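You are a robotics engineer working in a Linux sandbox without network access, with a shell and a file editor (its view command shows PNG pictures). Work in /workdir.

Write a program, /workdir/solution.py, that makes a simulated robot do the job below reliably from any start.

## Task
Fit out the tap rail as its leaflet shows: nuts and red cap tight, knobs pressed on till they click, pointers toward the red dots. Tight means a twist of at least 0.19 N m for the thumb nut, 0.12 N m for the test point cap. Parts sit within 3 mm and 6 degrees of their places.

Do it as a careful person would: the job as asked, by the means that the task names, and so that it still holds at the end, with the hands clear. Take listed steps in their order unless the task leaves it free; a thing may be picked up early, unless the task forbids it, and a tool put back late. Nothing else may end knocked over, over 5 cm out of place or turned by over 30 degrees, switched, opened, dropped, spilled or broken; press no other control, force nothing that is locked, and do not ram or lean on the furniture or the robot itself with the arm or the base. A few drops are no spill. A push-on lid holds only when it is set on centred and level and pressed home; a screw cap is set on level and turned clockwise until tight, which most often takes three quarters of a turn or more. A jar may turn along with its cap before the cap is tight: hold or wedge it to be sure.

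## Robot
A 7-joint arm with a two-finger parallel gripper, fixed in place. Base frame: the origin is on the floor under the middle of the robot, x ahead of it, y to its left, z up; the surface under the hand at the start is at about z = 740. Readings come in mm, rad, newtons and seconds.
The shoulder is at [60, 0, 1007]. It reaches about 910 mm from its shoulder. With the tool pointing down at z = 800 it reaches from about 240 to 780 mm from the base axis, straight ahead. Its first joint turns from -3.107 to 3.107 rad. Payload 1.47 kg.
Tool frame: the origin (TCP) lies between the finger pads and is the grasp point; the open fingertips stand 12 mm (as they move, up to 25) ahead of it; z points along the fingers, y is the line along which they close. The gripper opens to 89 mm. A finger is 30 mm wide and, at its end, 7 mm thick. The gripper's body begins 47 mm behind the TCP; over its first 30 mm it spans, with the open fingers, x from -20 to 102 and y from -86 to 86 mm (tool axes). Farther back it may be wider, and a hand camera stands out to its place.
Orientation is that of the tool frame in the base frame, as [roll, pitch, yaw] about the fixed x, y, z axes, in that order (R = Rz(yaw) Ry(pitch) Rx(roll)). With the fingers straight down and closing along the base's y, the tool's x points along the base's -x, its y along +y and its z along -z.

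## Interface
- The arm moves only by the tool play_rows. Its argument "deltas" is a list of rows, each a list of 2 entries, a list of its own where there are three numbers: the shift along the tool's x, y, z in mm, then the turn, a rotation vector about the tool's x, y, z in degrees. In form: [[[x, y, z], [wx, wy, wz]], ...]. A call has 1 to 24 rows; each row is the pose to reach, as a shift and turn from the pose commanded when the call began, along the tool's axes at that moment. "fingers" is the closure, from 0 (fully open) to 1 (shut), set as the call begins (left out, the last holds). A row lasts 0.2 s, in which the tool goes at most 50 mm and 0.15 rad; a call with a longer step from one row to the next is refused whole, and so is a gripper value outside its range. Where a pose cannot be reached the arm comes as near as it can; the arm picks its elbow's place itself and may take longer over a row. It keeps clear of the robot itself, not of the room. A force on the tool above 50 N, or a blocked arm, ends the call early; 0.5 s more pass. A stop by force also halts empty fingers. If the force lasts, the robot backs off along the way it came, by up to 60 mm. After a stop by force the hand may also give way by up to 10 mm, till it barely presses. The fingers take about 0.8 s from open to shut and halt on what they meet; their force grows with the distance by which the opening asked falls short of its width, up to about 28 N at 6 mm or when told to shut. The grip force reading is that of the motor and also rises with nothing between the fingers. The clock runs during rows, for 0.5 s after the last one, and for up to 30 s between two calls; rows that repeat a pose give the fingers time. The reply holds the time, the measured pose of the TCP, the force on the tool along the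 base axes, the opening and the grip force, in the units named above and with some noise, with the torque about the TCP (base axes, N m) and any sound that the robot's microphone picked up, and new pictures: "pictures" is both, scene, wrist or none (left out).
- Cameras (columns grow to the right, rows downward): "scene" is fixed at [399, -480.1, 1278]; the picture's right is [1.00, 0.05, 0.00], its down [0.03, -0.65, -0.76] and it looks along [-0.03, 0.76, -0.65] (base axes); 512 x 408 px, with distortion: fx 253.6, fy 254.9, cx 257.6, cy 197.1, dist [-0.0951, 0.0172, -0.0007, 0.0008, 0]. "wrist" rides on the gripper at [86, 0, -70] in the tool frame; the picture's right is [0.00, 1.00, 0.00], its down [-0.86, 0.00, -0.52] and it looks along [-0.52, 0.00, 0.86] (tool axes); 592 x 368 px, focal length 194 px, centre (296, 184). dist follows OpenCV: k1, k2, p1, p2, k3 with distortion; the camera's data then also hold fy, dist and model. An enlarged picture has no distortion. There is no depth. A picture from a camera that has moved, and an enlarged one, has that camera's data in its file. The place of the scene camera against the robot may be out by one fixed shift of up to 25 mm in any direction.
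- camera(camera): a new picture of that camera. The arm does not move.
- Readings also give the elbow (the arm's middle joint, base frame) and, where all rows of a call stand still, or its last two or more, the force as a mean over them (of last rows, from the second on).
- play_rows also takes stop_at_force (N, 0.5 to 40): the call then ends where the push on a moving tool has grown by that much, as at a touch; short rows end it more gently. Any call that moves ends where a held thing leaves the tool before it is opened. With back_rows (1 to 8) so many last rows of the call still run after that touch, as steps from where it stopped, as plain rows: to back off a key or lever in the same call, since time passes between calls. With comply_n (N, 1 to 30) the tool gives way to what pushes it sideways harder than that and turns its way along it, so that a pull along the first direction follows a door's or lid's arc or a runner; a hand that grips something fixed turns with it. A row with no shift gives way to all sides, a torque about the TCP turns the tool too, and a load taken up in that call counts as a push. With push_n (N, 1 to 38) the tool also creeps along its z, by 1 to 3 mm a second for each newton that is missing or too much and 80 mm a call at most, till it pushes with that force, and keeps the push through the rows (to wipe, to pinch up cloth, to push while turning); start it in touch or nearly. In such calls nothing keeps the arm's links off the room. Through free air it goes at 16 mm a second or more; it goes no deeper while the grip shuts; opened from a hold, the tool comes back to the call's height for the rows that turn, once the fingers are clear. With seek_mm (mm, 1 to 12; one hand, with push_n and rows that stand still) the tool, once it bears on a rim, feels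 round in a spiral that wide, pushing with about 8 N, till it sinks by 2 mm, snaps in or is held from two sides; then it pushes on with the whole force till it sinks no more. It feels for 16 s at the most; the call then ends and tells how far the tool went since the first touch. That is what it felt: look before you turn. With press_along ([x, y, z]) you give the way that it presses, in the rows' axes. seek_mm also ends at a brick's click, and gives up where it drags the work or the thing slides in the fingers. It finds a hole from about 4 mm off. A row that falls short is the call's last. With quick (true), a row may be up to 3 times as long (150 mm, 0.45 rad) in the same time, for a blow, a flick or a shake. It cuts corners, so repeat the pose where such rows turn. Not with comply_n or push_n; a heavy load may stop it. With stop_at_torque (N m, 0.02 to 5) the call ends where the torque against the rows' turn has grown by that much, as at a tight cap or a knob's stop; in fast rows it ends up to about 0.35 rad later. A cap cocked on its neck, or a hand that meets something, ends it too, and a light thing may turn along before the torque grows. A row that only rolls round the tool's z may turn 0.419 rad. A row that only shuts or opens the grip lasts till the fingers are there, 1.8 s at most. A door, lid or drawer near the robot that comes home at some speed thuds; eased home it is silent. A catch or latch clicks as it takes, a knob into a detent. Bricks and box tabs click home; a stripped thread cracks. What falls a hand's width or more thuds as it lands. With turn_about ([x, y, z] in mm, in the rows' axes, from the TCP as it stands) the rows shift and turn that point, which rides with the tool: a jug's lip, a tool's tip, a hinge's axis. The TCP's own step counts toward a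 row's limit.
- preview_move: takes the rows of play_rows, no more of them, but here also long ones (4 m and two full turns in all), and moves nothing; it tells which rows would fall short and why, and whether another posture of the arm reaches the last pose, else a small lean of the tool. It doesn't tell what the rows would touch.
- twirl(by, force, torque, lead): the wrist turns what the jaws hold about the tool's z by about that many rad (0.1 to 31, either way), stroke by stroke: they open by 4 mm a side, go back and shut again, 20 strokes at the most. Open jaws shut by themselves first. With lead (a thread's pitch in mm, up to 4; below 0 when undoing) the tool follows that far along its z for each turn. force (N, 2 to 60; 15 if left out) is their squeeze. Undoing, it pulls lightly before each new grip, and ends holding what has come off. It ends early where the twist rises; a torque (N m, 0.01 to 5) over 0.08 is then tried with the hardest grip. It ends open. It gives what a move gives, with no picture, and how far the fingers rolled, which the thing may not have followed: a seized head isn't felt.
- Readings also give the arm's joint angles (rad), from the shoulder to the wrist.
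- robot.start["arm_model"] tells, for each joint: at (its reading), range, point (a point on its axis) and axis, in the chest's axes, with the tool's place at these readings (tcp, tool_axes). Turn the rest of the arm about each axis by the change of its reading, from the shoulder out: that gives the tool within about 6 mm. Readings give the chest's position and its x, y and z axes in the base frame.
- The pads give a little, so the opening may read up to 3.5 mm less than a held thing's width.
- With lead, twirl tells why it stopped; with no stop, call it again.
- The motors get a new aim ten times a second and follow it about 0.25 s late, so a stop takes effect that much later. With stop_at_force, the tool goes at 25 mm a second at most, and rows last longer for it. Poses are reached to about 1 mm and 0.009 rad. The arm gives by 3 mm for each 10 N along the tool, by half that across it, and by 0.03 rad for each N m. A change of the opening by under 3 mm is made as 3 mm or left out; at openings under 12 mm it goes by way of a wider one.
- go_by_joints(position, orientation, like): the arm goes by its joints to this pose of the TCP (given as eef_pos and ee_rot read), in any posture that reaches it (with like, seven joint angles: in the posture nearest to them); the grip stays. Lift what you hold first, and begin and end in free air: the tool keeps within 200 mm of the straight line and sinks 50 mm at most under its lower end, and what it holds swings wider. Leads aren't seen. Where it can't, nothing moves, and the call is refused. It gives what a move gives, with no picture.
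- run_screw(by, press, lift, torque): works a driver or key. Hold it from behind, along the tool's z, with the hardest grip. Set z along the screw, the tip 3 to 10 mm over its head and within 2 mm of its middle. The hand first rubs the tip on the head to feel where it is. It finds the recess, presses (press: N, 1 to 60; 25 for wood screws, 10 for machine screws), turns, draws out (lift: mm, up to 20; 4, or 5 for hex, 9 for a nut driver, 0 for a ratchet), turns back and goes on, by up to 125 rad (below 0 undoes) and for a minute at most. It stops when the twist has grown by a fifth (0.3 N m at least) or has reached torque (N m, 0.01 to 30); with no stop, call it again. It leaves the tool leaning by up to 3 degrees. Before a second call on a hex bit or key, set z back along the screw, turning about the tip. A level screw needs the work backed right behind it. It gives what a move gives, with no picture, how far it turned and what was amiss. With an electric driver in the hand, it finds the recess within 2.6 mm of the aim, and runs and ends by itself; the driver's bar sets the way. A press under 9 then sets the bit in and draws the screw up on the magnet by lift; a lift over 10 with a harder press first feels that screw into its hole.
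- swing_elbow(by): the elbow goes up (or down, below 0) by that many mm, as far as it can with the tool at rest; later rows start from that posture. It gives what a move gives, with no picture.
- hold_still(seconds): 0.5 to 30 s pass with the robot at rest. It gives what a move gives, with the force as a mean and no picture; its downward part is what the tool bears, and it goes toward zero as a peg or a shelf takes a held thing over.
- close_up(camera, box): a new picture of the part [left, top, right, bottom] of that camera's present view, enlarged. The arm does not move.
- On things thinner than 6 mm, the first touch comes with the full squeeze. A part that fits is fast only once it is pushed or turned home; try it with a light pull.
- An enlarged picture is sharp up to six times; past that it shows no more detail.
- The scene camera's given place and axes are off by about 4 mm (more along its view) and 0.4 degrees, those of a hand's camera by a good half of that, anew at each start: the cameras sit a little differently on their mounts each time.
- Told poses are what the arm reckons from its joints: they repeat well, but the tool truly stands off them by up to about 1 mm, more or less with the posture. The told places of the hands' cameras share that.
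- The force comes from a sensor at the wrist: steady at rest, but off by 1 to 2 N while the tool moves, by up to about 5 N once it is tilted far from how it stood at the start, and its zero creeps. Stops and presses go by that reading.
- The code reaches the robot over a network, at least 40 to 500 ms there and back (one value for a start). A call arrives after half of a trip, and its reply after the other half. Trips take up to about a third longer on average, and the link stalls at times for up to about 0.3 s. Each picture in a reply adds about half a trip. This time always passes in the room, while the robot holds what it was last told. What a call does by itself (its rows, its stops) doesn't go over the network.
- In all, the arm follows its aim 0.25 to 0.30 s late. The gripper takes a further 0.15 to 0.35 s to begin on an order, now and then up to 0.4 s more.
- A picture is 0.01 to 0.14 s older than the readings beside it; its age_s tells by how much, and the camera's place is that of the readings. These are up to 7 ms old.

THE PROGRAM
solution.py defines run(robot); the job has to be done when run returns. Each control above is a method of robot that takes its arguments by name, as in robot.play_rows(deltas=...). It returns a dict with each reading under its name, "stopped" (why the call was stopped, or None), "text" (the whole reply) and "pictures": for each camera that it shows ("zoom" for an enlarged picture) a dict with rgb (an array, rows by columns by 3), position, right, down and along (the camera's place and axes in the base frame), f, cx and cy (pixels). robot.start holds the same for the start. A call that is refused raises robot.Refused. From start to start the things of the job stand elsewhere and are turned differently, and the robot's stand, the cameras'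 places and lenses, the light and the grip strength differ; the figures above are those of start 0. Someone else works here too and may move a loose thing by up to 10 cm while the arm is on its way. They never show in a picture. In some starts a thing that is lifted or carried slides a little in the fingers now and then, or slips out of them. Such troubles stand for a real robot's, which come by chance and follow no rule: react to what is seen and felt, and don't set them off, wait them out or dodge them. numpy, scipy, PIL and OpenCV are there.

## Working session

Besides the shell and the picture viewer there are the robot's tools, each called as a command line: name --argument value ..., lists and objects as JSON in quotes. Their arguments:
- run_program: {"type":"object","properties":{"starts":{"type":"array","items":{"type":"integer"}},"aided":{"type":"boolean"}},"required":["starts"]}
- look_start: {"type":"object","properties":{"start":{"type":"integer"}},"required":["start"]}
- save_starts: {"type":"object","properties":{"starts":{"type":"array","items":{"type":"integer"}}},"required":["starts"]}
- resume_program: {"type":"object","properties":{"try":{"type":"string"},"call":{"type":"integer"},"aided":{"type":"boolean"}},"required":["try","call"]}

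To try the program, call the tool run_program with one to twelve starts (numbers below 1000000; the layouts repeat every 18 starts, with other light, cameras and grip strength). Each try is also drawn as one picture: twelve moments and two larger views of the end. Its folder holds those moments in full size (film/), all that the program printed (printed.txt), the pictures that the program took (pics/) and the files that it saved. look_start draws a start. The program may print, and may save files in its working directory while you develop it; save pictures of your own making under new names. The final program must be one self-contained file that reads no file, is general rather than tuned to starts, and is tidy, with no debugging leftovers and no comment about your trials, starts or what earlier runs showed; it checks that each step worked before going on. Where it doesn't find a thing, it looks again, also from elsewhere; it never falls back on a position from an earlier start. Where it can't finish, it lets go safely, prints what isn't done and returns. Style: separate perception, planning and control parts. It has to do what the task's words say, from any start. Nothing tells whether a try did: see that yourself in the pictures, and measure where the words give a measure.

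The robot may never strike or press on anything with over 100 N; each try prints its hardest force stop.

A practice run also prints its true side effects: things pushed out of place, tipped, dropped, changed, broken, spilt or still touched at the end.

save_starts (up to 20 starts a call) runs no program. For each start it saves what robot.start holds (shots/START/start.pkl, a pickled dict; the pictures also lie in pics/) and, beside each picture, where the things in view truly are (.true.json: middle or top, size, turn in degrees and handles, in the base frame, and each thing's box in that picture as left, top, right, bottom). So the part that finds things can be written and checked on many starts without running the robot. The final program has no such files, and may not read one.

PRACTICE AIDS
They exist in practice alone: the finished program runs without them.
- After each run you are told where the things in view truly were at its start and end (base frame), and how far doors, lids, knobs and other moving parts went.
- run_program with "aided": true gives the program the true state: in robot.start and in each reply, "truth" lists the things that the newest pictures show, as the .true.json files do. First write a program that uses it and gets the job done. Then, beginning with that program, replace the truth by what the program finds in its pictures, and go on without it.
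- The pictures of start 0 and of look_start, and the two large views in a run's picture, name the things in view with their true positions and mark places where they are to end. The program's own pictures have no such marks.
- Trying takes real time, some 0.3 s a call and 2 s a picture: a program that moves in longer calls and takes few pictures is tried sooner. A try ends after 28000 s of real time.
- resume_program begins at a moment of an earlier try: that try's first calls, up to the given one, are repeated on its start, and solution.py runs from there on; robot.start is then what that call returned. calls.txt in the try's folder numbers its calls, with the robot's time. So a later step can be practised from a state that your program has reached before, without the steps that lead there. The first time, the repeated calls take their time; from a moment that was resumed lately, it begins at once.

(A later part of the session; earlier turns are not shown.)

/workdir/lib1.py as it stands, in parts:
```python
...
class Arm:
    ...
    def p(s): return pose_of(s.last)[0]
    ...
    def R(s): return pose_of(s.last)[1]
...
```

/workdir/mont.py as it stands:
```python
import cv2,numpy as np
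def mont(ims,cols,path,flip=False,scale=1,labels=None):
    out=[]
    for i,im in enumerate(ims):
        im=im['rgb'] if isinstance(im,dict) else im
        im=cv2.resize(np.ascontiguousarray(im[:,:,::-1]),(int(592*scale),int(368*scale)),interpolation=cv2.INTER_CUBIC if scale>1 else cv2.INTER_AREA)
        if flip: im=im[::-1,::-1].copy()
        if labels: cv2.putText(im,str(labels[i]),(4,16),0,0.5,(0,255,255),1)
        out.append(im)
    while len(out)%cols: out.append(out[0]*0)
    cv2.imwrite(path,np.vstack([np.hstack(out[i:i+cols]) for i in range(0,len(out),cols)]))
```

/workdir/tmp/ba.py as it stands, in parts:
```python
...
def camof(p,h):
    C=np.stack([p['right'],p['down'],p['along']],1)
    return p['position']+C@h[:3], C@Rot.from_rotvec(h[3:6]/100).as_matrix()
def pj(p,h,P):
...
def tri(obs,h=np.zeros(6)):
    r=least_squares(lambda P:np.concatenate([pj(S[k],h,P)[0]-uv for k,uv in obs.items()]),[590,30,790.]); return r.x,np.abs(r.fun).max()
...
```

View /workdir/tmp/a.png

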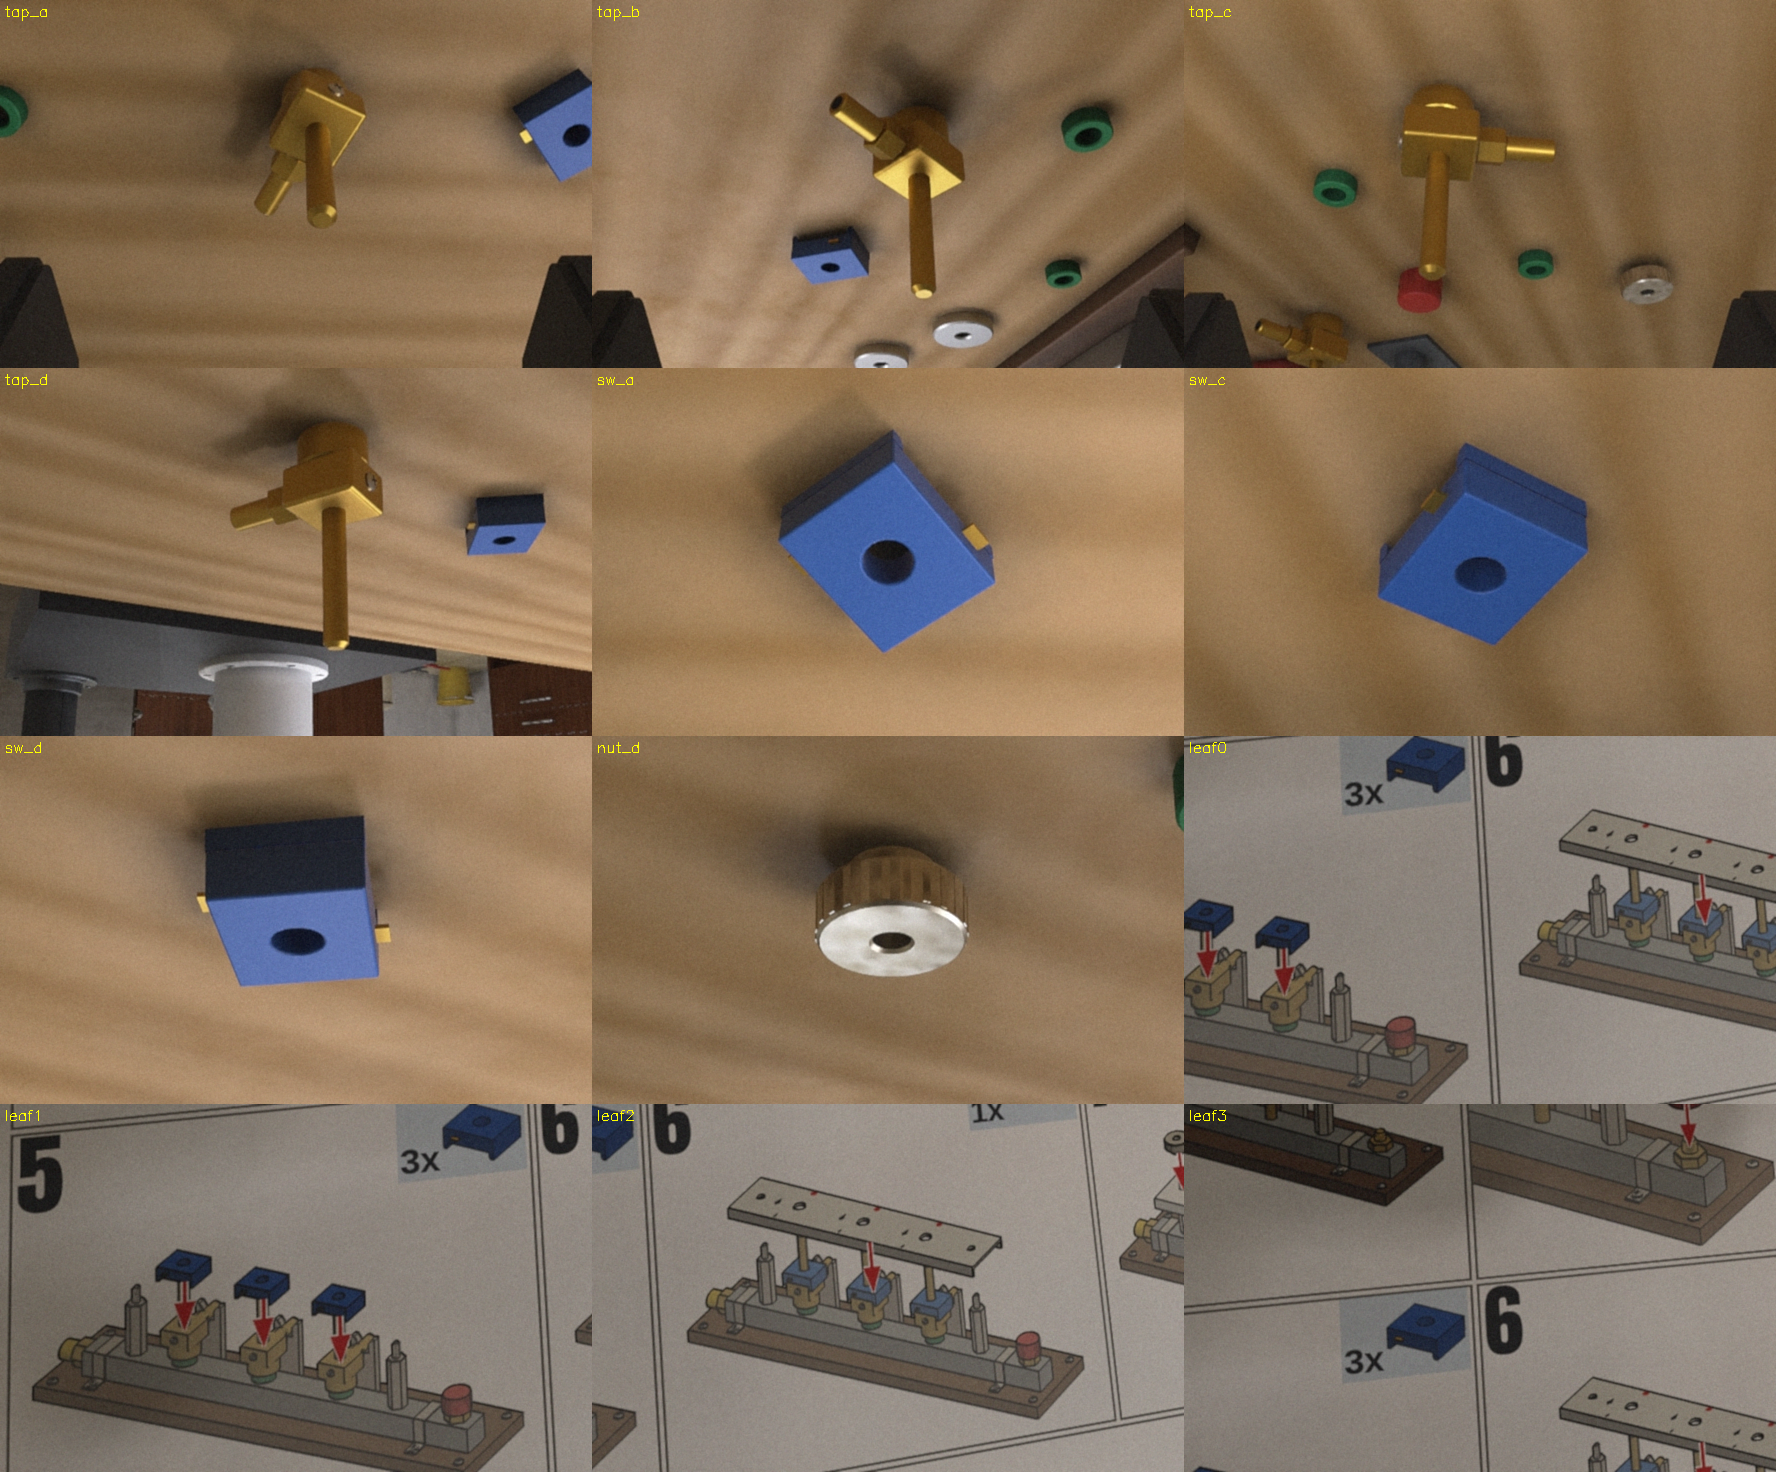

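```bash
cd /workdir; mkdir -p src; cat > src/00_head.py <<'EOF'
"""Fits out the tap rail as its leaflet shows.

Order: red cap, three seals, three taps, three spark switches, the control
panel, two thumb nuts, three bezels, three knobs.

The file has five parts: geometry, the shapes of the things, perception,
planning and control.  Lengths are in mm, angles in rad, forces in N.
"""
from dataclasses import dataclass, field

import cv2
import numpy as np
from scipy.optimize import least_squares
from scipy.spatial.transform import Rotation

# =============================================================================
# Geometry
# =============================================================================

UP = np.array([0.0, 0.0, 1.0])
DEG = np.pi / 180


def unit(v):
    return v / np.maximum(np.linalg.norm(v, axis=-1, keepdims=True), 1e-9)


def wrap(angle, period=2 * np.pi):
    return (angle + period / 2) % period - period / 2


def turn(rotvec):
    return Rotation.from_rotvec(rotvec).as_matrix()


def rotvec_of(matrix):
    return Rotation.from_matrix(matrix).as_rotvec()


def heading(angle):
    return np.array([np.cos(angle), np.sin(angle), 0.0])


class Pose:
    """A rigid placement: origin p, axes in the columns of R."""

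    def __init__(self, p=(0, 0, 0), R=None):
        self.p = np.array(p, float)
        self.R = np.eye(3) if R is None else np.array(R, float)

    @staticmethod
    def upright(p, yaw=0.0):
        return Pose(p, turn(UP * yaw))

    def __matmul__(self, other):
        return Pose(self.p + self.R @ other.p, self.R @ other.R)

    def inverse(self):
        return Pose(-self.R.T @ self.p, self.R.T)

    def to_world(self, points):
        return np.asarray(points, float) @ self.R.T + self.p

    def to_local(self, points):
        return (np.asarray(points, float) - self.p) @ self.R

    def shifted(self, shift):
        return Pose(self.p + shift, self.R)

    def raised(self, height):
        return self.shifted(UP * height)

    @property
    def yaw(self):
        return np.arctan2(self.R[1, 0], self.R[0, 0])

    @property
    def tilt(self):
        return np.arccos(np.clip(self.R[2, 2], -1, 1))


EOF
cat > src/10_solids.py <<'EOF'
# =============================================================================
# Shapes
# =============================================================================


def polyline_samples(corners, step):
    """Points and tangents along an open polyline, leaving out its corners."""
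    points, tangents = [], []
    for a, b in zip(corners[:-1], corners[1:]):
        n = max(1, int(round(np.linalg.norm(b - a) / step)))
        points.append(a + np.outer((np.arange(n) + 0.5) / n, b - a))
        tangents.append(np.tile(unit(b - a), (n, 1)))
    return np.vstack(points), np.vstack(tangents)


def circle_samples(radius, z, step):
    n = max(12, int(2 * np.pi * radius / step))
    t = np.arange(n) * 2 * np.pi / n
    c, s = np.cos(t), np.sin(t)
    return np.c_[radius * c, radius * s, np.full(n, z)], np.c_[-s, c, np.zeros(n)]


def joined(samples):
    return tuple(np.vstack(x) for x in zip(*samples))


class Lathe:
    """A turned solid.  outer and bore list (radius, z) with z rising."""

    def __init__(self, outer, bore=None, at=Pose(), smooth=()):
        self.outer, self.at = np.array(outer, float), at
        self.bore = None if bore is None else np.array(bore, float)
        rims = [rim for i, rim in enumerate(outer) if i not in smooth] + list(bore or [])
        self.rims = [rim for rim in rims if rim[0] > 0]

    def edges(self, eye, step):
        found = [circle_samples(r, z, step) for r, z in self.rims]
        distance, bearing = np.hypot(*eye[:2]), np.arctan2(eye[1], eye[0])
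        for (r0, z0), (r1, z1) in zip(self.outer[:-1], self.outer[1:]):
            if z1 - z0 < 2:
                continue
            grazing = (r0 + (r1 - r0) * (eye[2] - z0) / (z1 - z0)) / max(distance, 1e-6)
            for side in (-1, 1) if abs(grazing) < 1 else ():
                out = heading(bearing + side * np.arccos(grazing))
                found.append(polyline_samples([out * r0 + UP * z0, out * r1 + UP * z1], step))
        return joined(found)

    def holds(self, points, skin):
        r, z = np.hypot(points[..., 0], points[..., 1]), points[..., 2]
        inside = (z > self.outer[0, 1] + skin) & (z < self.outer[-1, 1] - skin)
        inside &= r < np.interp(z, self.outer[:, 1], self.outer[:, 0]) - skin
        if self.bore is not None:
            inside &= r > np.interp(z, self.bore[:, 1], self.bore[:, 0], -1, -1) + skin
        return inside


class Prism:
    """A convex outline (counter-clockwise) drawn out from z0 to z1."""

    def __init__(self, outline, z0, z1, at=Pose()):
        self.outline, self.z0, self.z1, self.at = np.array(outline, float), z0, z1, at
        sides = unit(np.roll(self.outline, -1, 0) - self.outline)
        self.normals = np.c_[sides[:, 1], -sides[:, 0]]
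        self.offsets = (self.normals * self.outline).sum(1)

    def edges(self, eye, step):
        ring = np.vstack([self.outline, self.outline[:1]])
        found = [polyline_samples(np.c_[ring, np.full(len(ring), z)], step) for z in (self.z0, self.z1)]
        if self.z1 - self.z0 > 2:
            found += [polyline_samples(np.array([[x, y, self.z0], [x, y, self.z1]]), step)
                      for x, y in self.outline]
        return joined(found)

    def holds(self, points, skin):
        inside = (points[..., 2] > self.z0 + skin) & (points[..., 2] < self.z1 - skin)
        return inside & (points[..., :2] @ self.normals.T < self.offsets - skin).all(-1)


class Mark:
    """A closed outline printed on a face: it shows, and hides nothing."""

    def __init__(self, outline, z, at=Pose()):
        ring = np.array(list(outline) + [outline[0]], float)
        self.ring, self.at = np.c_[ring, np.full(len(ring), z)], at

    def edges(self, eye, step):
        return polyline_samples(self.ring, step)

    def holds(self, points, skin):
        return np.zeros(points.shape[:-1], bool)


def rectangle(x0, x1, y0, y1):
    return [(x0, y0), (x1, y0), (x1, y1), (x0, y1)]


def polygon(radius, sides, phase=0.0, x=0.0, y=0.0):
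    t = phase + np.arange(sides) * 2 * np.pi / sides
    return list(zip(x + radius * np.cos(t), y + radius * np.sin(t)))


def box(x0, x1, y0, y1, z0, z1, at=Pose()):
    return Prism(rectangle(x0, x1, y0, y1), z0, z1, at)


class Shape:
    """A thing made of solids, each at its place in the thing's frame."""

    RAY_STEPS = np.r_[0.5, 1, 1.5, 2.2, 3:20:1.5, 20:90:3.0]

    def __init__(self, solids, step=1.2):
        self.solids, self.step = solids, step

    def holds(self, points, skin=0.0):
        inside = np.zeros(points.shape[:-1], bool)
        for solid in self.solids:
            inside |= solid.holds(solid.at.to_local(points), skin)
        return inside

    def hides(self, points, eye, skin=0.15):
        rays = points[:, None] + unit(eye - points)[:, None] * self.RAY_STEPS[:, None]
        return self.holds(rays, skin).any(1)

    def visible_edges(self, eye, coarseness=1.0):
        """Points on the edges that the eye sees, and their tangents."""
        found = []
        for solid in self.solids:
            points, tangents = solid.edges(solid.at.to_local(eye), self.step * coarseness)
            found.append((solid.at.to_world(points), tangents @ solid.at.R.T))
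        points, tangents = joined(found)
        seen = ~self.hides(points, eye)
        return points[seen], tangents[seen]


EOF
cat > src/20_view.py <<'EOF'
# =============================================================================
# Perception
# =============================================================================


class View:
    """A picture with the pose of its camera (x right, y down, z along the view)."""

    BINS = 8

    def __init__(self, picture, mount_error=Pose()):
        self.rgb = np.asarray(picture["rgb"])
        self.told = Pose(picture["position"],
                         Rotation.from_matrix(np.c_[picture["right"], picture["down"], picture["along"]]).as_matrix())
        self.camera = self.told @ mount_error
        self.f = picture["f"]
        self.centre = np.array([picture["cx"], picture["cy"]]) - 0.5
        self.size = np.array(self.rgb.shape[1::-1])
        self._edges = None

    def project(self, points):
        local = self.camera.to_local(points)
        return self.centre + self.f * local[..., :2] / np.maximum(local[..., 2:], 1.0)

    def shows(self, pixels, border=3):
        return ((pixels > border) & (pixels < self.size - 1 - border)).all(-1)

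    def on_level(self, pixels, z):
        """Where the rays through these pixels meet the level z."""
        flat = (np.asarray(pixels, float) - self.centre) / self.f
        rays = np.concatenate([flat, np.ones(flat.shape[:-1] + (1,))], -1) @ self.camera.R.T
        return self.camera.p + rays * (z - self.camera.p[2]) / np.minimum(rays[..., 2:], -1e-3)

    def colours(self, points):
        smooth = cv2.GaussianBlur(self.rgb.astype(np.float32), (0, 0), 1.2)
        return sample(smooth, self.project(points))

    @property
    def edges(self):
        if self._edges is None:
            self._edges = EdgeMap(self.rgb)
        return self._edges


def sample(image, pixels):
    """Bilinear samples of an image at pixels of any shape."""
    shape = pixels.shape[:-1]
    flat = pixels.reshape(-1, 2).astype(np.float32)
    padded = np.resize(flat, (-(-len(flat) // 1024) * 1024, 2)).reshape(-1, 1024, 2)
    values = cv2.remap(image, padded, None, cv2.INTER_LINEAR, borderMode=cv2.BORDER_REPLICATE)
    return values.reshape((-1,) + image.shape[2:])[:len(flat)].reshape(shape + image.shape[2:])


class EdgeMap:
    """Colour gradients of a picture, in units of its grain."""

    BINS = 12
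    CLEAR = 4.0

    def __init__(self, rgb):
        image = cv2.GaussianBlur(np.sqrt(rgb.astype(np.float32) + 6), (0, 0), 1.1)
        self.gx = cv2.Sobel(image, cv2.CV_32F, 1, 0)
        self.gy = cv2.Sobel(image, cv2.CV_32F, 0, 1)
        grain = np.percentile(np.sqrt((self.gx ** 2 + self.gy ** 2).sum(2)), 40) + 0.1
        self.gx /= grain
        self.gy /= grain
        self._maps = {}

    def strength(self, across, along):
        """0 to 1: how clearly a gradient marks an edge that runs the expected way."""
        clear = np.maximum(across - 2 * along, 0)
        return clear / (clear + self.CLEAR ** 2)

    def crossings(self, pixels, normals, reach, keep=5):
        """The edges met along each normal: their offsets in pixels and their strengths."""
        offsets = np.arange(-reach - 1, reach + 1.1, 0.5)
        tangents = np.c_[-normals[:, 1], normals[:, 0]]
        line = pixels[:, None] + normals[:, None] * offsets[:, None]
        strip = line[:, :, None] + tangents[:, None, None] * np.array([-2.0, 0, 2])[:, None]
        gx, gy = sample(self.gx, strip).mean(2), sample(self.gy, strip).mean(2)
        nx, ny = normals[:, 0, None, None], normals[:, 1, None, None]
        across = ((gx * nx + gy * ny) ** 2).sum(2)
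        along = ((gy * nx - gx * ny) ** 2).sum(2)
        before, here, after = across[:, :-2], across[:, 1:-1], across[:, 2:]
        weight = self.strength(here, along[:, 1:-1]) * ((here > before) & (here >= after))
        where = offsets[1:-1] + 0.25 * (after - before) / np.maximum(2 * here - before - after, 1e-6)
        best = np.argsort(-weight, 1)[:, :keep]
        return np.take_along_axis(where, best, 1), np.take_along_axis(weight, best, 1)

    def by_direction(self, blur):
        """One map of nearby edge strength for each direction of the normal."""
        if blur not in self._maps:
            maps = []
            disc = cv2.getStructuringElement(cv2.MORPH_ELLIPSE, (2 * blur - 1, 2 * blur - 1))
            for angle in np.arange(self.BINS) * np.pi / self.BINS:
                c, s = np.float32(np.cos(angle)), np.float32(np.sin(angle))
                plain = self.strength(((self.gx * c + self.gy * s) ** 2).sum(2),
                                      ((self.gy * c - self.gx * s) ** 2).sum(2))
                maps.append(cv2.GaussianBlur(cv2.dilate(plain, disc), (0, 0), 0.7 * blur))
            self._maps[blur] = np.pad(np.array(maps), ((0, 0), (1, 1), (1, 1)))
        return self._maps[blur]


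def outline_in(view, shape, pose, screen=None, coarseness=1.0):
    """A shape's visible edge points (in its frame), their pixels and the normals there.

    screen is a (shape, pose) that may stand between the camera and the thing.
    """
    points, tangents = shape.visible_edges(pose.to_local(view.camera.p), coarseness)
    world = pose.to_world(points)
    pixels = view.project(world)
    along = unit(view.project(pose.to_world(points + 0.1 * tangents)) - pixels)
    keep = view.shows(pixels)
    if screen is not None:
        keep &= ~screen[0].hides(screen[1].to_local(world), screen[1].to_local(view.camera.p), -0.5)
    return points[keep], pixels[keep], np.c_[-along[:, 1], along[:, 0]][keep]


def search(view, shape, poses, shifts, screen=None):
    """Tries each pose with each shift.  Returns (score, pose) of each pose's best shift, best first."""
    spacing = np.sort(np.linalg.norm(shifts - shifts[len(shifts) // 2], axis=1))[min(1, len(shifts) - 1)]
    scale = view.f / np.linalg.norm(poses[0].p - view.camera.p)
    maps = view.edges.by_direction(int(np.clip(round(0.5 * spacing * scale), 1, 6)))
    results = []
    for pose in poses:
        points, _, normals = outline_in(view, shape, pose, screen, 1.5)
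        if len(points) < 12:
            continue
        bins = np.round(np.arctan2(normals[:, 1], normals[:, 0]) / np.pi * EdgeMap.BINS).astype(int)
        pixels = view.project(pose.to_world(points) + shifts[:, None])
        u, v = np.moveaxis(np.clip(np.round(pixels).astype(int) + 1, 0, view.size + 1), -1, 0)
        scores = maps[bins % EdgeMap.BINS, v, u].mean(1)
        results.append((scores.max(), pose.shifted(shifts[scores.argmax()])))
    return sorted(results, key=lambda result: -result[0])


def grid(first, second, reach, step):
    """Shifts that fill a square spanned by two directions."""
    n = int(np.ceil(reach / step))
    a, b = np.meshgrid(*[np.arange(-n, n + 1) * step] * 2)
    return np.outer(a.ravel(), first) + np.outer(b.ravel(), second)


def refine(views, shape, pose, slack, axes=np.eye(3), prior=None, screen=None, blur=3.0):
    """Pulls a shape's edges onto those in the views.  Returns (share of edges matched, pose).

    slack gives the spread about prior for three shifts (mm) and three turns (rad) along axes.
    """
    prior = prior or pose
    slack = np.maximum(slack, 1e-5)
    matched = 0.0
    for widths in (np.geomspace(blur, 1.5, 5), np.geomspace(1.5, 0.9, 5)):
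        data = []
        for view in views:
            points, pixels, normals = outline_in(view, shape, pose, screen)
            if len(points):
                data.append((view, points, pixels, normals,
                             *view.edges.crossings(pixels, normals, np.ceil(2.5 * widths[0]))))
        if not data:
            return 0.0, pose
        for width in widths:
            off_prior = np.r_[axes.T @ (pose.p - prior.p), axes.T @ rotvec_of(pose.R @ prior.R.T)]
            stiffness, pull, hits = np.diag(slack ** -2.0), -off_prior / slack ** 2, []
            for view, points, pixels, normals, offsets, strengths in data:
                world = pose.to_world(points)
                now = view.project(world)
                gaps = offsets - ((now - pixels) * normals).sum(1)[:, None]
                near = strengths * np.exp(-0.5 * (gaps / width) ** 2)
                share = near / (near.sum(1, keepdims=True) + 0.25)
                nudges = [np.broadcast_to(a, world.shape) for a in axes.T]
                nudges += [np.cross(a, world - pose.p) for a in axes.T]
                jacobian = np.stack([((view.project(world + 1e-3 * n) - now) * normals).sum(1)
                                     for n in nudges], 1) / 1e-3
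                trust = 0.15 / width ** 2
                stiffness = stiffness + trust * jacobian.T @ (jacobian * share.sum(1)[:, None])
                pull = pull + trust * jacobian.T @ (share * gaps).sum(1)
                hits.append((strengths * np.exp(-0.5 * (gaps / 1.5) ** 2)).max(1))
            step = np.linalg.solve(stiffness, pull)
            pose = Pose(pose.p + axes @ step[:3], turn(axes @ step[3:]) @ pose.R)
            matched = np.concatenate(hits).mean()
    return matched, pose


EOF
cat > tmp/tri.py <<'EOF'
import sys; sys.path.insert(0,'tmp')
import ba; from ba import *
h=np.load('tmp/h0.npy')[:6]
o=np.array([594.8,14.4,740])
def T(n,obs): 
    P,e=tri(obs,h); print(n,P,P-o,round(e,1))
T('postL',{'a0':(352,156),'b0':(311,211),'e0':(259,172)})
T('postR',{'a5':(170,241),'b5':(312,138),'e5':(423,276)})
T('test',{'a5':(370,170),'b5':(308,240),'e5':(238,212)})
T('screw',{'a5':(400,188),'b5':(242,229),'e5':(156,95)})
T('screw2',{'a5':(419,6),'b5':(410,228),'e5':(270,210)})
T('corner',{'a5':(423,205),'b5':(224,245),'e5':(118,78)})
T('clampscrew',{'a5':(285,71),'b5':(363,125)})
ba.S=pickle.load(open('runs/008_start0/store.pkl','rb'))
o=np.array([403,159,740])
T('sp top',{'tap_a':(322,217),'tap_b':(331,293),'tap_c':(249,271),'tap_d':(337,277)})
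T('outlet',{'tap_a':(264,209),'tap_b':(245,102),'tap_c':(370,151),'tap_d':(233,150)})
T('c1',{'tap_a':(365,115),'tap_b':(371,181),'tap_c':(219,176),'tap_d':(382,145)})
T('c2',{'tap_a':(305,86),'tap_c':(219,132),'tap_d':(349,118)})
T('c3',{'tap_a':(271,136),'tap_b':(282,179),'tap_c':(293,135),'tap_d':(285,135)})
EOF
./py tmp/tri.py
```

```text
postL [594.44 127.01 831.45] [ -0.36 112.61  91.45] 1.9
postR [ 594.73 -107.73  831.05] [  -0.07 -122.13   91.05] 1.7
test [ 594.72 -163.48  789.19] [  -0.08 -177.88   49.19] 2.1
screw [ 568.83 -180.81  752.34] [ -25.97 -195.21   12.34] 1.2
screw2 [ 637.56 -180.59  752.77] [  42.76 -194.99   12.77] 1.3
corner [ 559.91 -190.73  748.33] [ -34.89 -205.13    8.33] 3.0
clampscrew [ 615.51 -136.09  751.73] [  20.71 -150.49   11.73] 0.3
sp top [417.66 151.96 810.11] [14.66 -7.04 70.11] 2.5
outlet [380.82 171.34 756.72] [-22.18  12.34  16.72] 1.8
c1 [430.52 144.95 768.94] [ 27.52 -14.05  28.94] 25.0
c2 [428.51 151.91 756.12] [25.51 -7.09 16.12] 15.7
c3 [405.21 158.9  758.88] [ 2.21 -0.1  18.88] 32.4
```

```bash
cd /workdir; cat > dev.py <<'EOF'
import pickle,cv2,numpy as np
np.set_printoptions(precision=2,suppress=True,linewidth=170)
from mont import mont
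def overlay(view,shape,pose,screen=None,crop=True,col=(0,255,0),size=(592,368),outl=None):
    import core
    pts,px,n=core.outline_in(view,shape,pose,screen)
    if crop and len(px):
        lo,hi=px.min(0)-12,px.max(0)+12
    else: lo,hi=np.zeros(2),view.size.astype(float)
    s=min(size[0]/(hi[0]-lo[0]),size[1]/(hi[1]-lo[1])); c=(lo+hi)/2
    M=np.array([[s,0,size[0]/2-s*c[0]],[0,s,size[1]/2-s*c[1]]])
    im=cv2.warpAffine(view.rgb,M,size,flags=cv2.INTER_CUBIC)
    im=(255*(im/255.)**0.75).astype(np.uint8)
    for q in px@M[:,:2].T+M[:,2]:
        cv2.circle(im,(int(q[0]*8),int(q[1]*8)),8,col,-1,cv2.LINE_AA,3)
    return im
def sheet(ims,cols,path,labels=None):
    ims=[np.ascontiguousarray(i[:,:,::-1]) for i in ims]
    if labels:
        for i,l in zip(ims,labels): cv2.putText(i,str(l),(3,13),0,0.42,(0,255,255),1,cv2.LINE_AA)
    while len(ims)%cols: ims.append(ims[0]*0)
    cv2.imwrite(path,np.vstack([np.hstack(ims[i:i+cols]) for i in range(0,len(ims),cols)]))
EOF
cat src/00_head.py src/10_solids.py src/20_view.py > core.py
cat > tmp/dims.py <<'EOF'
from core import *; from dev import *
import sys
h=np.load('tmp/h0.npy')[:6]; ME=Pose(h[:3],turn(h[3:]/100))
S=pickle.load(open('runs/008_start0/store.pkl','rb')); S5=pickle.load(open('runs/005_start0/store.pkl','rb'))
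ALONG_Y=turn([-np.pi/2,0,0])
def tap(d): return Shape([Lathe([(d['rb'],0),(d['rb'],d['z0'])]),box(-d['w'],d['w'],-d['l'],d['l2'],d['z0'],d['z1']),
   Lathe([(d['rs'],d['z1']),(d['rs'],d['h']-d['c']),(d['rs']-d['c'],d['h'])]),
   Prism(polygon(d['rh'],6,np.pi/6),d['l2'],d['yh'],Pose([0,0,d['zo']],ALONG_Y)),
   Lathe([(d['ro'],d['yh']),(d['ro'],d['ye'])],[(2.2,d['ye'])],at=Pose([0,0,d['zo']],ALONG_Y))])
def sw(d): return Shape([box(-d['a'],d['a'],-d['b'],d['b'],d['z0'],d['h']),box(-d['a'],-d['s'],-d['b'],d['b'],0,d['z0']),box(d['s'],d['a'],-d['b'],d['b'],0,d['z0']),Mark(polygon(d['r'],20),d['h'])],0.8)
def ring(d): return Shape([Lathe([(d['r'],d['c0']),(d['r'],d['h']-d['c']),(d['r']-d['c2'],d['h'])],[(d['b'],0),(d['b'],d['h']-d['k']),(d['b']+d['k2'],d['h'])])],0.8)
def nut(d): return Shape([Lathe([(d['r0'],0),(d['r0'],d['z0']),(d['r'],d['z0']+.01),(d['r'],d['h']-d['c']),(d['r']-d['c'],d['h'])],[(d['b'],0),(d['b'],d['h']-d['k']),(d['b']+d['k'],d['h'])])],0.8)
def cap(d): return Shape([Lathe([(d['r'],d['c0']),(d['r'],d['h']-d['c']),(d['r']-d['c'],d['h'])])],0.8)
def knob(d): return Shape([Lathe([(d['r'],d['c0']),(d['r'],d['h']-d['c']),(d['r']-d['c2'],d['h']-d['c3'])]),Mark(rectangle(-d['w'],d['w'],d['y0'],d['y1']),d['h'])],0.8)
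J={'tap':(tap,dict(rb=11,z0=11,w=12,l=12,l2=12,z1=28,rs=4,h=72,c=1.2,rh=6,yh=21,zo=19,ro=4,ye=42),[416.4,152.2,740],63),
'sw':(sw,dict(a=15.5,b=13,z0=4,h=13,s=12.7,r=4.8),[407,60,740],-149+6),
'seal':(ring,dict(r=9,c0=.3,h=8,c=.6,c2=.6,b=5,k=1,k2=1),[412,267,740],0),
'bez':(ring,dict(r=18.5,c0=.3,h=8,c=1.2,c2=1.2,b=4.7,k=1,k2=1),[475,-59,740],0),
'nut':(nut,dict(r0=8,z0=4,r=13,h=14,c=.8,b=3.2,k=.8),[362,298,740],0),
'cap':(cap,dict(r=11,c0=.3,h=16,c=1),[476,265,740],0),
'knob':(knob,dict(r=17,c0=.5,h=26,c=2,c2=1,c3=1,w=1.3,y0=3,y1=15),[507,-288,740],78)}
if __name__=='__main__':
  ims=[];lab=[]
  for n in sys.argv[1:]:
    f,d,p,yaw=J[n]
    V=[View(S[k],ME) for k in S if k.startswith(n+'_')]+[View(S5[k],ME) for k in S5 if k.startswith(n+'_') and not k.endswith('_w')]
    sl=np.array([3,3,.01,0,0,.2]); pose=Pose.upright(p,yaw*DEG)
    P=[refine([v],f(d),pose,sl,blur=8)[1] for v in V]
    def score(d):
        s=f(d); t=0
        for v,po in zip(V,P):
            pts,px,nr=outline_in(v,s,po); o,w=v.edges.crossings(px,nr,8); t+=((w*np.exp(-.5*(o/wd)**2)).max(1)).mean()
        return t/len(V)
    for wd,st in ((3,.8),(2,.5),(1.5,.3),(1,.15),(1,.1)):
        best=score(d)
        for k in d:
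            for sg in (1,-1):
                for _ in range(4):
                    e=dict(d); e[k]+=sg*st
                    if e[k]<0.05: break
                    s=score(e)
                    if s>best: best,d=s,e
                    else: break
        R=[refine([v],f(d),po,sl) for v,po in zip(V,P)]; P=[r[1] for r in R]
    print(n,{k:round(float(x),2) for k,x in d.items()},round(best,2))
    print('  ',[(round(float(r[0]),2),*np.round(r[1].p[:2],1).tolist(),round(float(r[1].yaw/DEG),1)) for r in R])
    for i in ((0,1,2,3,4) if n=='tap' else (0,-1)): ims.append(overlay(V[i],f(d),P[i],size=(400,330))); lab.append(n)
  sheet(ims,5,'tmp/a.png',lab)
EOF
time ./py tmp/dims.py tap sw seal bez nut cap knob
```

```text
tap {'rb': 11.4, 'z0': 12.9, 'w': 11.2, 'l': 12.45, 'l2': 12.8, 'z1': 26.4, 'rs': 3.85, 'h': 72.15, 'c': 1.5, 'rh': 6.9, 'yh': 22.05, 'zo': 18.9, 'ro': 4.05, 'ye': 40.25} 0.5
   [(0.56, 418.5, 152.6, 63.0), (0.63, 417.0, 153.8, 62.2), (0.55, 417.1, 150.4, 63.6), (0.58, 420.2, 153.8, 61.9), (0.52, 414.9, 152.2, 62.6)]
sw {'a': 15.35, 'b': 12.85, 'z0': 3.65, 'h': 12.5, 's': 14.3, 'r': 4.65} 0.62
   [(0.69, 409.2, 59.7, -142.8), (0.65, 408.9, 60.3, -142.8), (0.69, 408.6, 58.7, -142.5), (0.66, 409.8, 60.3, -142.6), (0.7, 408.1, 59.4, -142.7)]
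seal {'r': 8.9, 'c0': 0.55, 'h': 8.0, 'c': 0.7, 'c2': 0.5, 'b': 4.85, 'k': 0.55, 'k2': 0.6} 0.7
   [(0.71, 414.4, 266.8, 14.1), (0.82, 413.8, 267.6, -21.2), (0.72, 413.8, 265.8, 9.1), (0.74, 413.0, 266.8, -17.0)]
bez {'r': 18.4, 'c0': 1.0, 'h': 8.0, 'c': 1.15, 'c2': 0.95, 'b': 4.9, 'k': 1.6, 'k2': 0.5} 0.69
   [(0.78, 477.2, -59.8, -9.3), (0.81, 476.5, -59.1, 19.9), (0.7, 476.3, -61.0, 11.9), (0.72, 475.4, -60.3, 1.5)]
nut {'r0': 7.35, 'z0': 5.45, 'r': 13.0, 'h': 14.0, 'c': 0.65, 'b': 3.2, 'k': 0.65} 0.59
   [(0.54, 364.0, 297.6, -1.1), (0.76, 363.4, 298.2, -2.9), (0.62, 363.3, 296.8, 1.2), (0.71, 364.5, 298.0, 14.5), (0.62, 362.6, 297.6, -4.1)]
cap {'r': 11.65, 'c0': 0.15, 'h': 15.35, 'c': 0.9} 0.47
   [(0.54, 477.4, 264.1, -20.2), (0.65, 477.5, 264.5, -3.3), (0.58, 477.4, 264.1, -17.6), (0.52, 476.9, 264.6, 2.5)]
knob {'r': 17.0, 'c0': 0.4, 'h': 26.0, 'c': 2.1, 'c2': 0.9, 'c3': 1.25, 'w': 1.45, 'y0': 0.9, 'y1': 15.2} 0.57
   [(0.64, 508.4, -288.8, 77.2), (0.69, 508.4, -288.7, 77.4), (0.69, 507.9, -289.6, 78.5), (0.61, 507.1, -289.2, 77.7)]
real	0m30.984s
user	0m30.937s
sys	0m0.248s
```

View /workdir/tmp/a.png

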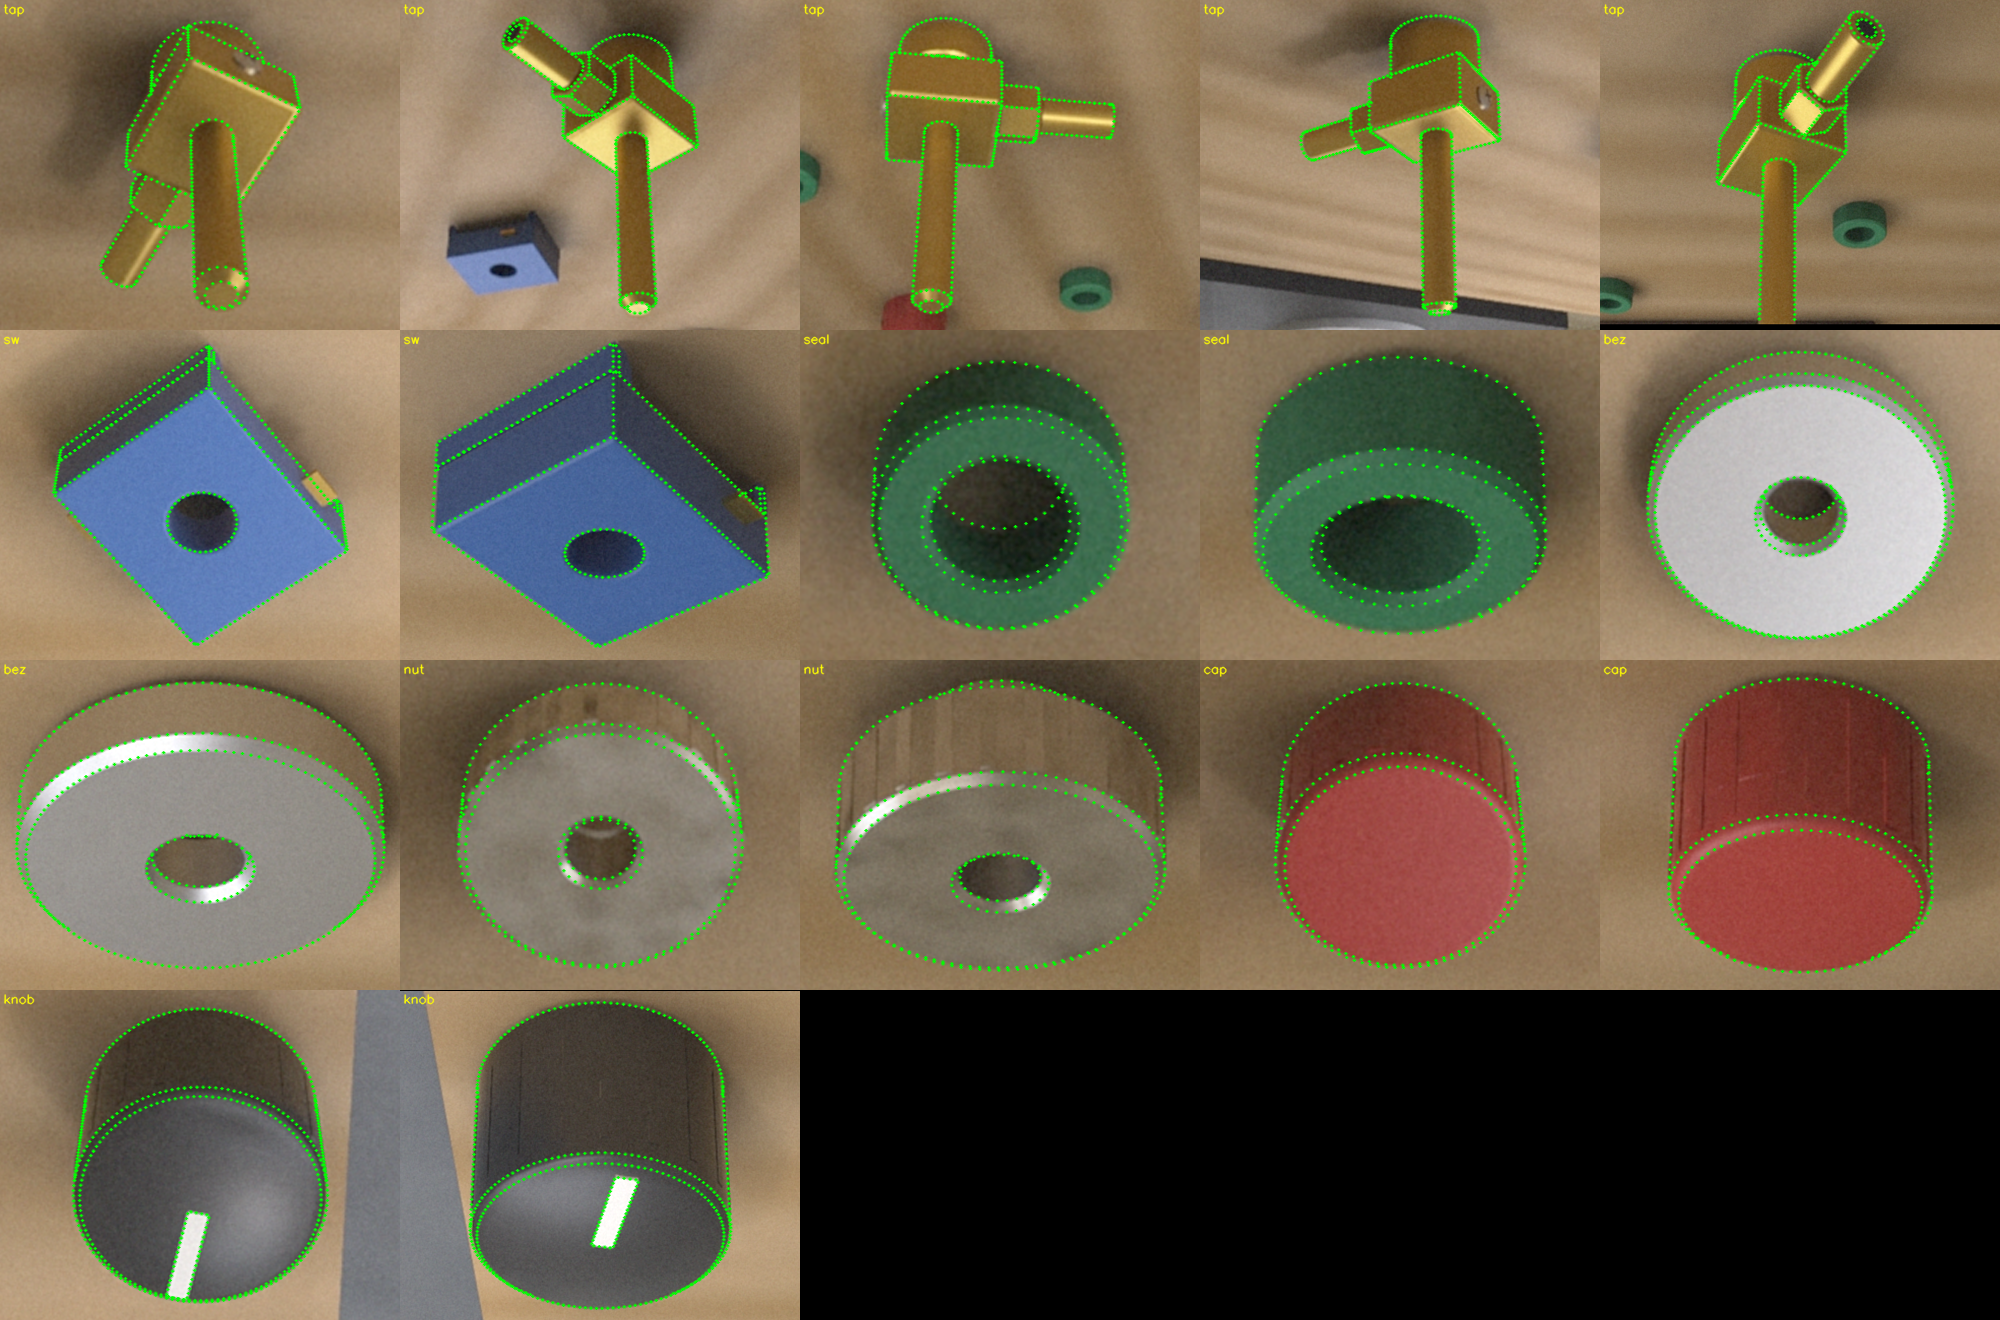

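```bash
cd /workdir; cat > tmp/dims2.py <<'EOF'
import sys; sys.path.insert(0,'tmp')
from dims import *
S7=pickle.load(open('runs/007_start0/store.pkl','rb'))
J['tap'][1].update({'rb': 11.4, 'z0': 12, 'w': 11.2, 'l': 12.45, 'l2': 12.8, 'z1': 26, 'rs': 3.85, 'h': 72., 'c': 1.5, 'rh': 6.9, 'yh': 22.05, 'zo': 18.9, 'ro': 4.05, 'ye': 40.25})
# rail frame: x along the rail toward the test point, y toward the forks, origin under the middle nipple
def nip(d): return Shape([Lathe([(d['r'],d['z0']),(d['r'],d['h']-d['c']),(d['r2'],d['h'])],[(d['b'],d['h'])],at=Pose([x,0,0])) for x in (-70,0,70)]+[box(-160,d['x1'],-d['w'],d['w'],d['zb'],d['z0'])],0.8)
def post(d): return Shape([s for x in (-d['xl'],d['xr']) for s in (Prism(polygon(d['R'],6,np.pi/6),34,d['z1'],Pose([x,0,0])),Lathe([(d['r'],d['z1']),(d['r'],d['h']-d['c']),(d['r']-d['c'],d['h'])],at=Pose([x,0,0])))],0.8)
def test(d): return Shape([Prism(polygon(d['R'],6,0),34,d['z1'],Pose([d['x'],0,0])),Lathe([(d['r'],d['z1']),(d['r'],d['h']-d['c']),(d['r']-d['c'],d['h'])],at=Pose([d['x'],0,0]))],0.8)
def fork(d): return Shape([s for x in (-70,0,70) for s in (box(x-d['w'],x+d['w'],d['y0'],d['y1'],10,d['z1']),box(x-d['w'],x-d['s'],d['y0'],d['y1'],d['z1'],d['h']),box(x+d['s'],x+d['w'],d['y0'],d['y1'],d['z1'],d['h']))])
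def board(d): return Shape([box(-d['x0'],d['x1'],-d['y0'],d['y1'],0,d['h'])],3)
RP=[594.8,14.4,740]
J.update({'nip':(nip,dict(r=4.5,z0=34,h=51,c=1.5,r2=3.2,b=2.2,x1=192,w=11,zb=11),RP,-90),
'post':(post,dict(xl=112.6,xr=122,R=8,z1=76,r=3,h=91,c=.8),RP,-90),
'test':(test,dict(x=178,R=10,z1=40,r=5,h=49,c=.8),RP,-90),
'fork':(fork,dict(w=11,y0=31,y1=37,z1=56,s=5,h=70),RP,-90),
'board':(board,dict(x0=175,x1=205,y0=35,y1=53,h=10),RP,-90)})
def panel(d): return Shape([box(-d['x0'],d['x1'],-d['y0'],d['y1'],0,d['h'])]+[Mark(polygon(d['r'],20,0,x),d['h']) for x in (-70,0,70)]+[Mark(polygon(d['r2'],20,0,x),d['h']) for x in (-d['xl'],d['xr'])]+[Mark(polygon(d['r3'],12,0,x,d['yd']),d['h']) for x in (-70,0,70)])
J['panel']=(panel,dict(x0=130,x1=140,y0=27,y1=27,h=10.5,r=5.5,r2=3.7,xl=112.6,xr=122,r3=3,yd=23.5),[713,60,740],-88)
ims=[];lab=[]
for n in sys.argv[1:]:
    f,d,p,yaw=J[n]
    if p is RP:
        ks={'nip':['a1','a2','b2','c2','d2','e2','e3','a5'],'post':['a0','b0','c0','e0','a4','b4','c4','e4','e5'],'test':['a5','b5','c5','d5','e5'],'fork':['a2','b2','c2','d2','e2'],'board':['a0','a5','b0','b5','e5','c0','d0']}[n]
        V=[View(S7[k],ME) for k in ks]
    else:
        V=[View(S[k],ME) for k in S if k.startswith(n+'_')]+[View(S5[k],ME) for k in S5 if k.startswith(n+'_') and not k.endswith('_w')]
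    pose=Pose.upright(p,yaw*DEG)
    if n=='panel': V+=[View(S7[k],ME) for k in ('e0','e1','e2')]
    def fitall(d,pose,blur):
        if p is not RP: pose=refine(V,f(d),pose,np.array([3,3,3,0,0,.2]),blur=blur)[1]
        return pose,[refine([v],f(d),pose,np.array([.1,.1,.02,0,0,.002]))[1] for v in V]
    pose,P=fitall(d,pose,12)
    def score(d):
        s=f(d); t=0
        for v,po in zip(V,P):
            pts,px,nr=outline_in(v,s,po)
            if len(px): o,w=v.edges.crossings(px,nr,12); t+=((w*np.exp(-.5*(o/wd)**2)).max(1)).mean()
        return t/len(V)
    for wd,st in ((5,1.5),(4,1),(3,.8),(2,.5),(2,.5),(1.5,.3),(1.5,.3),(1,.15),(1,.1)):
        if wd>3 and p is not RP: continue
        best=score(d)
        for k in d:
            for sg in (1,-1):
                for _ in range(4):
                    e=dict(d); e[k]+=sg*st
                    if e[k]<0.05 or (wd>3 and e[k]<6): break
                    s=score(e)
                    if s>best: best,d=s,e
                    else: break
        pose,P=fitall(d,pose,4)
    print(n,{k:round(float(x),2) for k,x in d.items()},round(best,2),pose.p,pose.yaw/DEG)
    if p is RP or n in('panel','tap'):
      for i in (0,2,4): ims.append(overlay(V[i],f(d),P[i],size=(320,230))); lab.append(n)
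if ims: sheet(ims,6,'tmp/a.png',lab)
EOF
(./py tmp/dims2.py sw seal bez nut cap knob > tmp/o1.txt &  ./py tmp/dims2.py tap nip post test fork board panel; wait; cat tmp/o1.txt)
```

```text
tap {'rb': 11.65, 'z0': 12.3, 'w': 11.5, 'l': 12.45, 'l2': 12.55, 'z1': 25.45, 'rs': 3.85, 'h': 72.35, 'c': 1.4, 'rh': 7.05, 'yh': 22.7, 'zo': 18.1, 'ro': 4.35, 'ye': 40.6} 0.52 [417.77 152.15 738.87] 62.818564830193516
nip {'r': 4.35, 'z0': 32.1, 'h': 51.45, 'c': 1.75, 'r2': 2.05, 'b': 2.05, 'x1': 193.95, 'w': 11.65, 'zb': 10.75} 0.52 [594.8  14.4 740. ] -89.99999999999999
post {'xl': 112.45, 'xr': 122.0, 'R': 7.55, 'z1': 77.75, 'r': 2.8, 'h': 92.25, 'c': 0.8} 0.55 [594.8  14.4 740. ] -89.99999999999999
test {'x': 178.15, 'R': 11.25, 'z1': 41.45, 'r': 4.9, 'h': 50.2, 'c': 0.95} 0.36 [594.8  14.4 740. ] -89.99999999999999
fork {'w': 10.95, 'y0': 30.0, 'y1': 36.0, 'z1': 52.55, 's': 5.35, 'h': 66.15} 0.4 [594.8  14.4 740. ] -89.99999999999999
board {'x0': 174.85, 'x1': 205.35, 'y0': 35.0, 'y1': 52.3, 'h': 10.1} 0.55 [594.8  14.4 740. ] -89.99999999999999
panel {'x0': 129.85, 'x1': 139.85, 'y0': 27.0, 'y1': 27.0, 'h': 10.5, 'r': 5.65, 'r2': 3.7, 'xl': 111.85, 'xr': 122.0, 'r3': 3.0, 'yd': 23.35} 0.72 [714.33  59.04 740.24] -88.54551814707219
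sw {'a': 15.35, 'b': 12.85, 'z0': 3.85, 'h': 12.85, 's': 14.35, 'r': 4.65} 0.63 [408.93  59.59 739.  ] -142.51982763098883
seal {'r': 9.0, 'c0': 0.45, 'h': 8.0, 'c': 0.75, 'c2': 0.6, 'b': 4.85, 'k': 0.65, 'k2': 0.65} 0.7 [414.02 266.79 739.2 ] -4.628416992463592
bez {'r': 18.5, 'c0': 0.8, 'h': 8.0, 'c': 1.2, 'c2': 1.0, 'b': 4.6, 'k': 1.25, 'k2': 0.85} 0.71 [476.68 -60.11 739.08] -22.62175003229643
nut {'r0': 7.5, 'z0': 5.4, 'r': 13.0, 'h': 14.0, 'c': 0.65, 'b': 3.3, 'k': 0.65} 0.58 [363.56 297.54 739.32] -14.728093488925149
cap {'r': 11.65, 'c0': 0.15, 'h': 15.2, 'c': 0.85} 0.46 [477.42 264.36 739.91] 12.955898433206249
knob {'r': 17.0, 'c0': 0.2, 'h': 26.0, 'c': 1.9, 'c2': 0.2, 'c3': 1.8, 'w': 1.45, 'y0': 0.8, 'y1': 15.2} 0.64 [ 508.07 -289.02  739.39] 78.4281622096259
```

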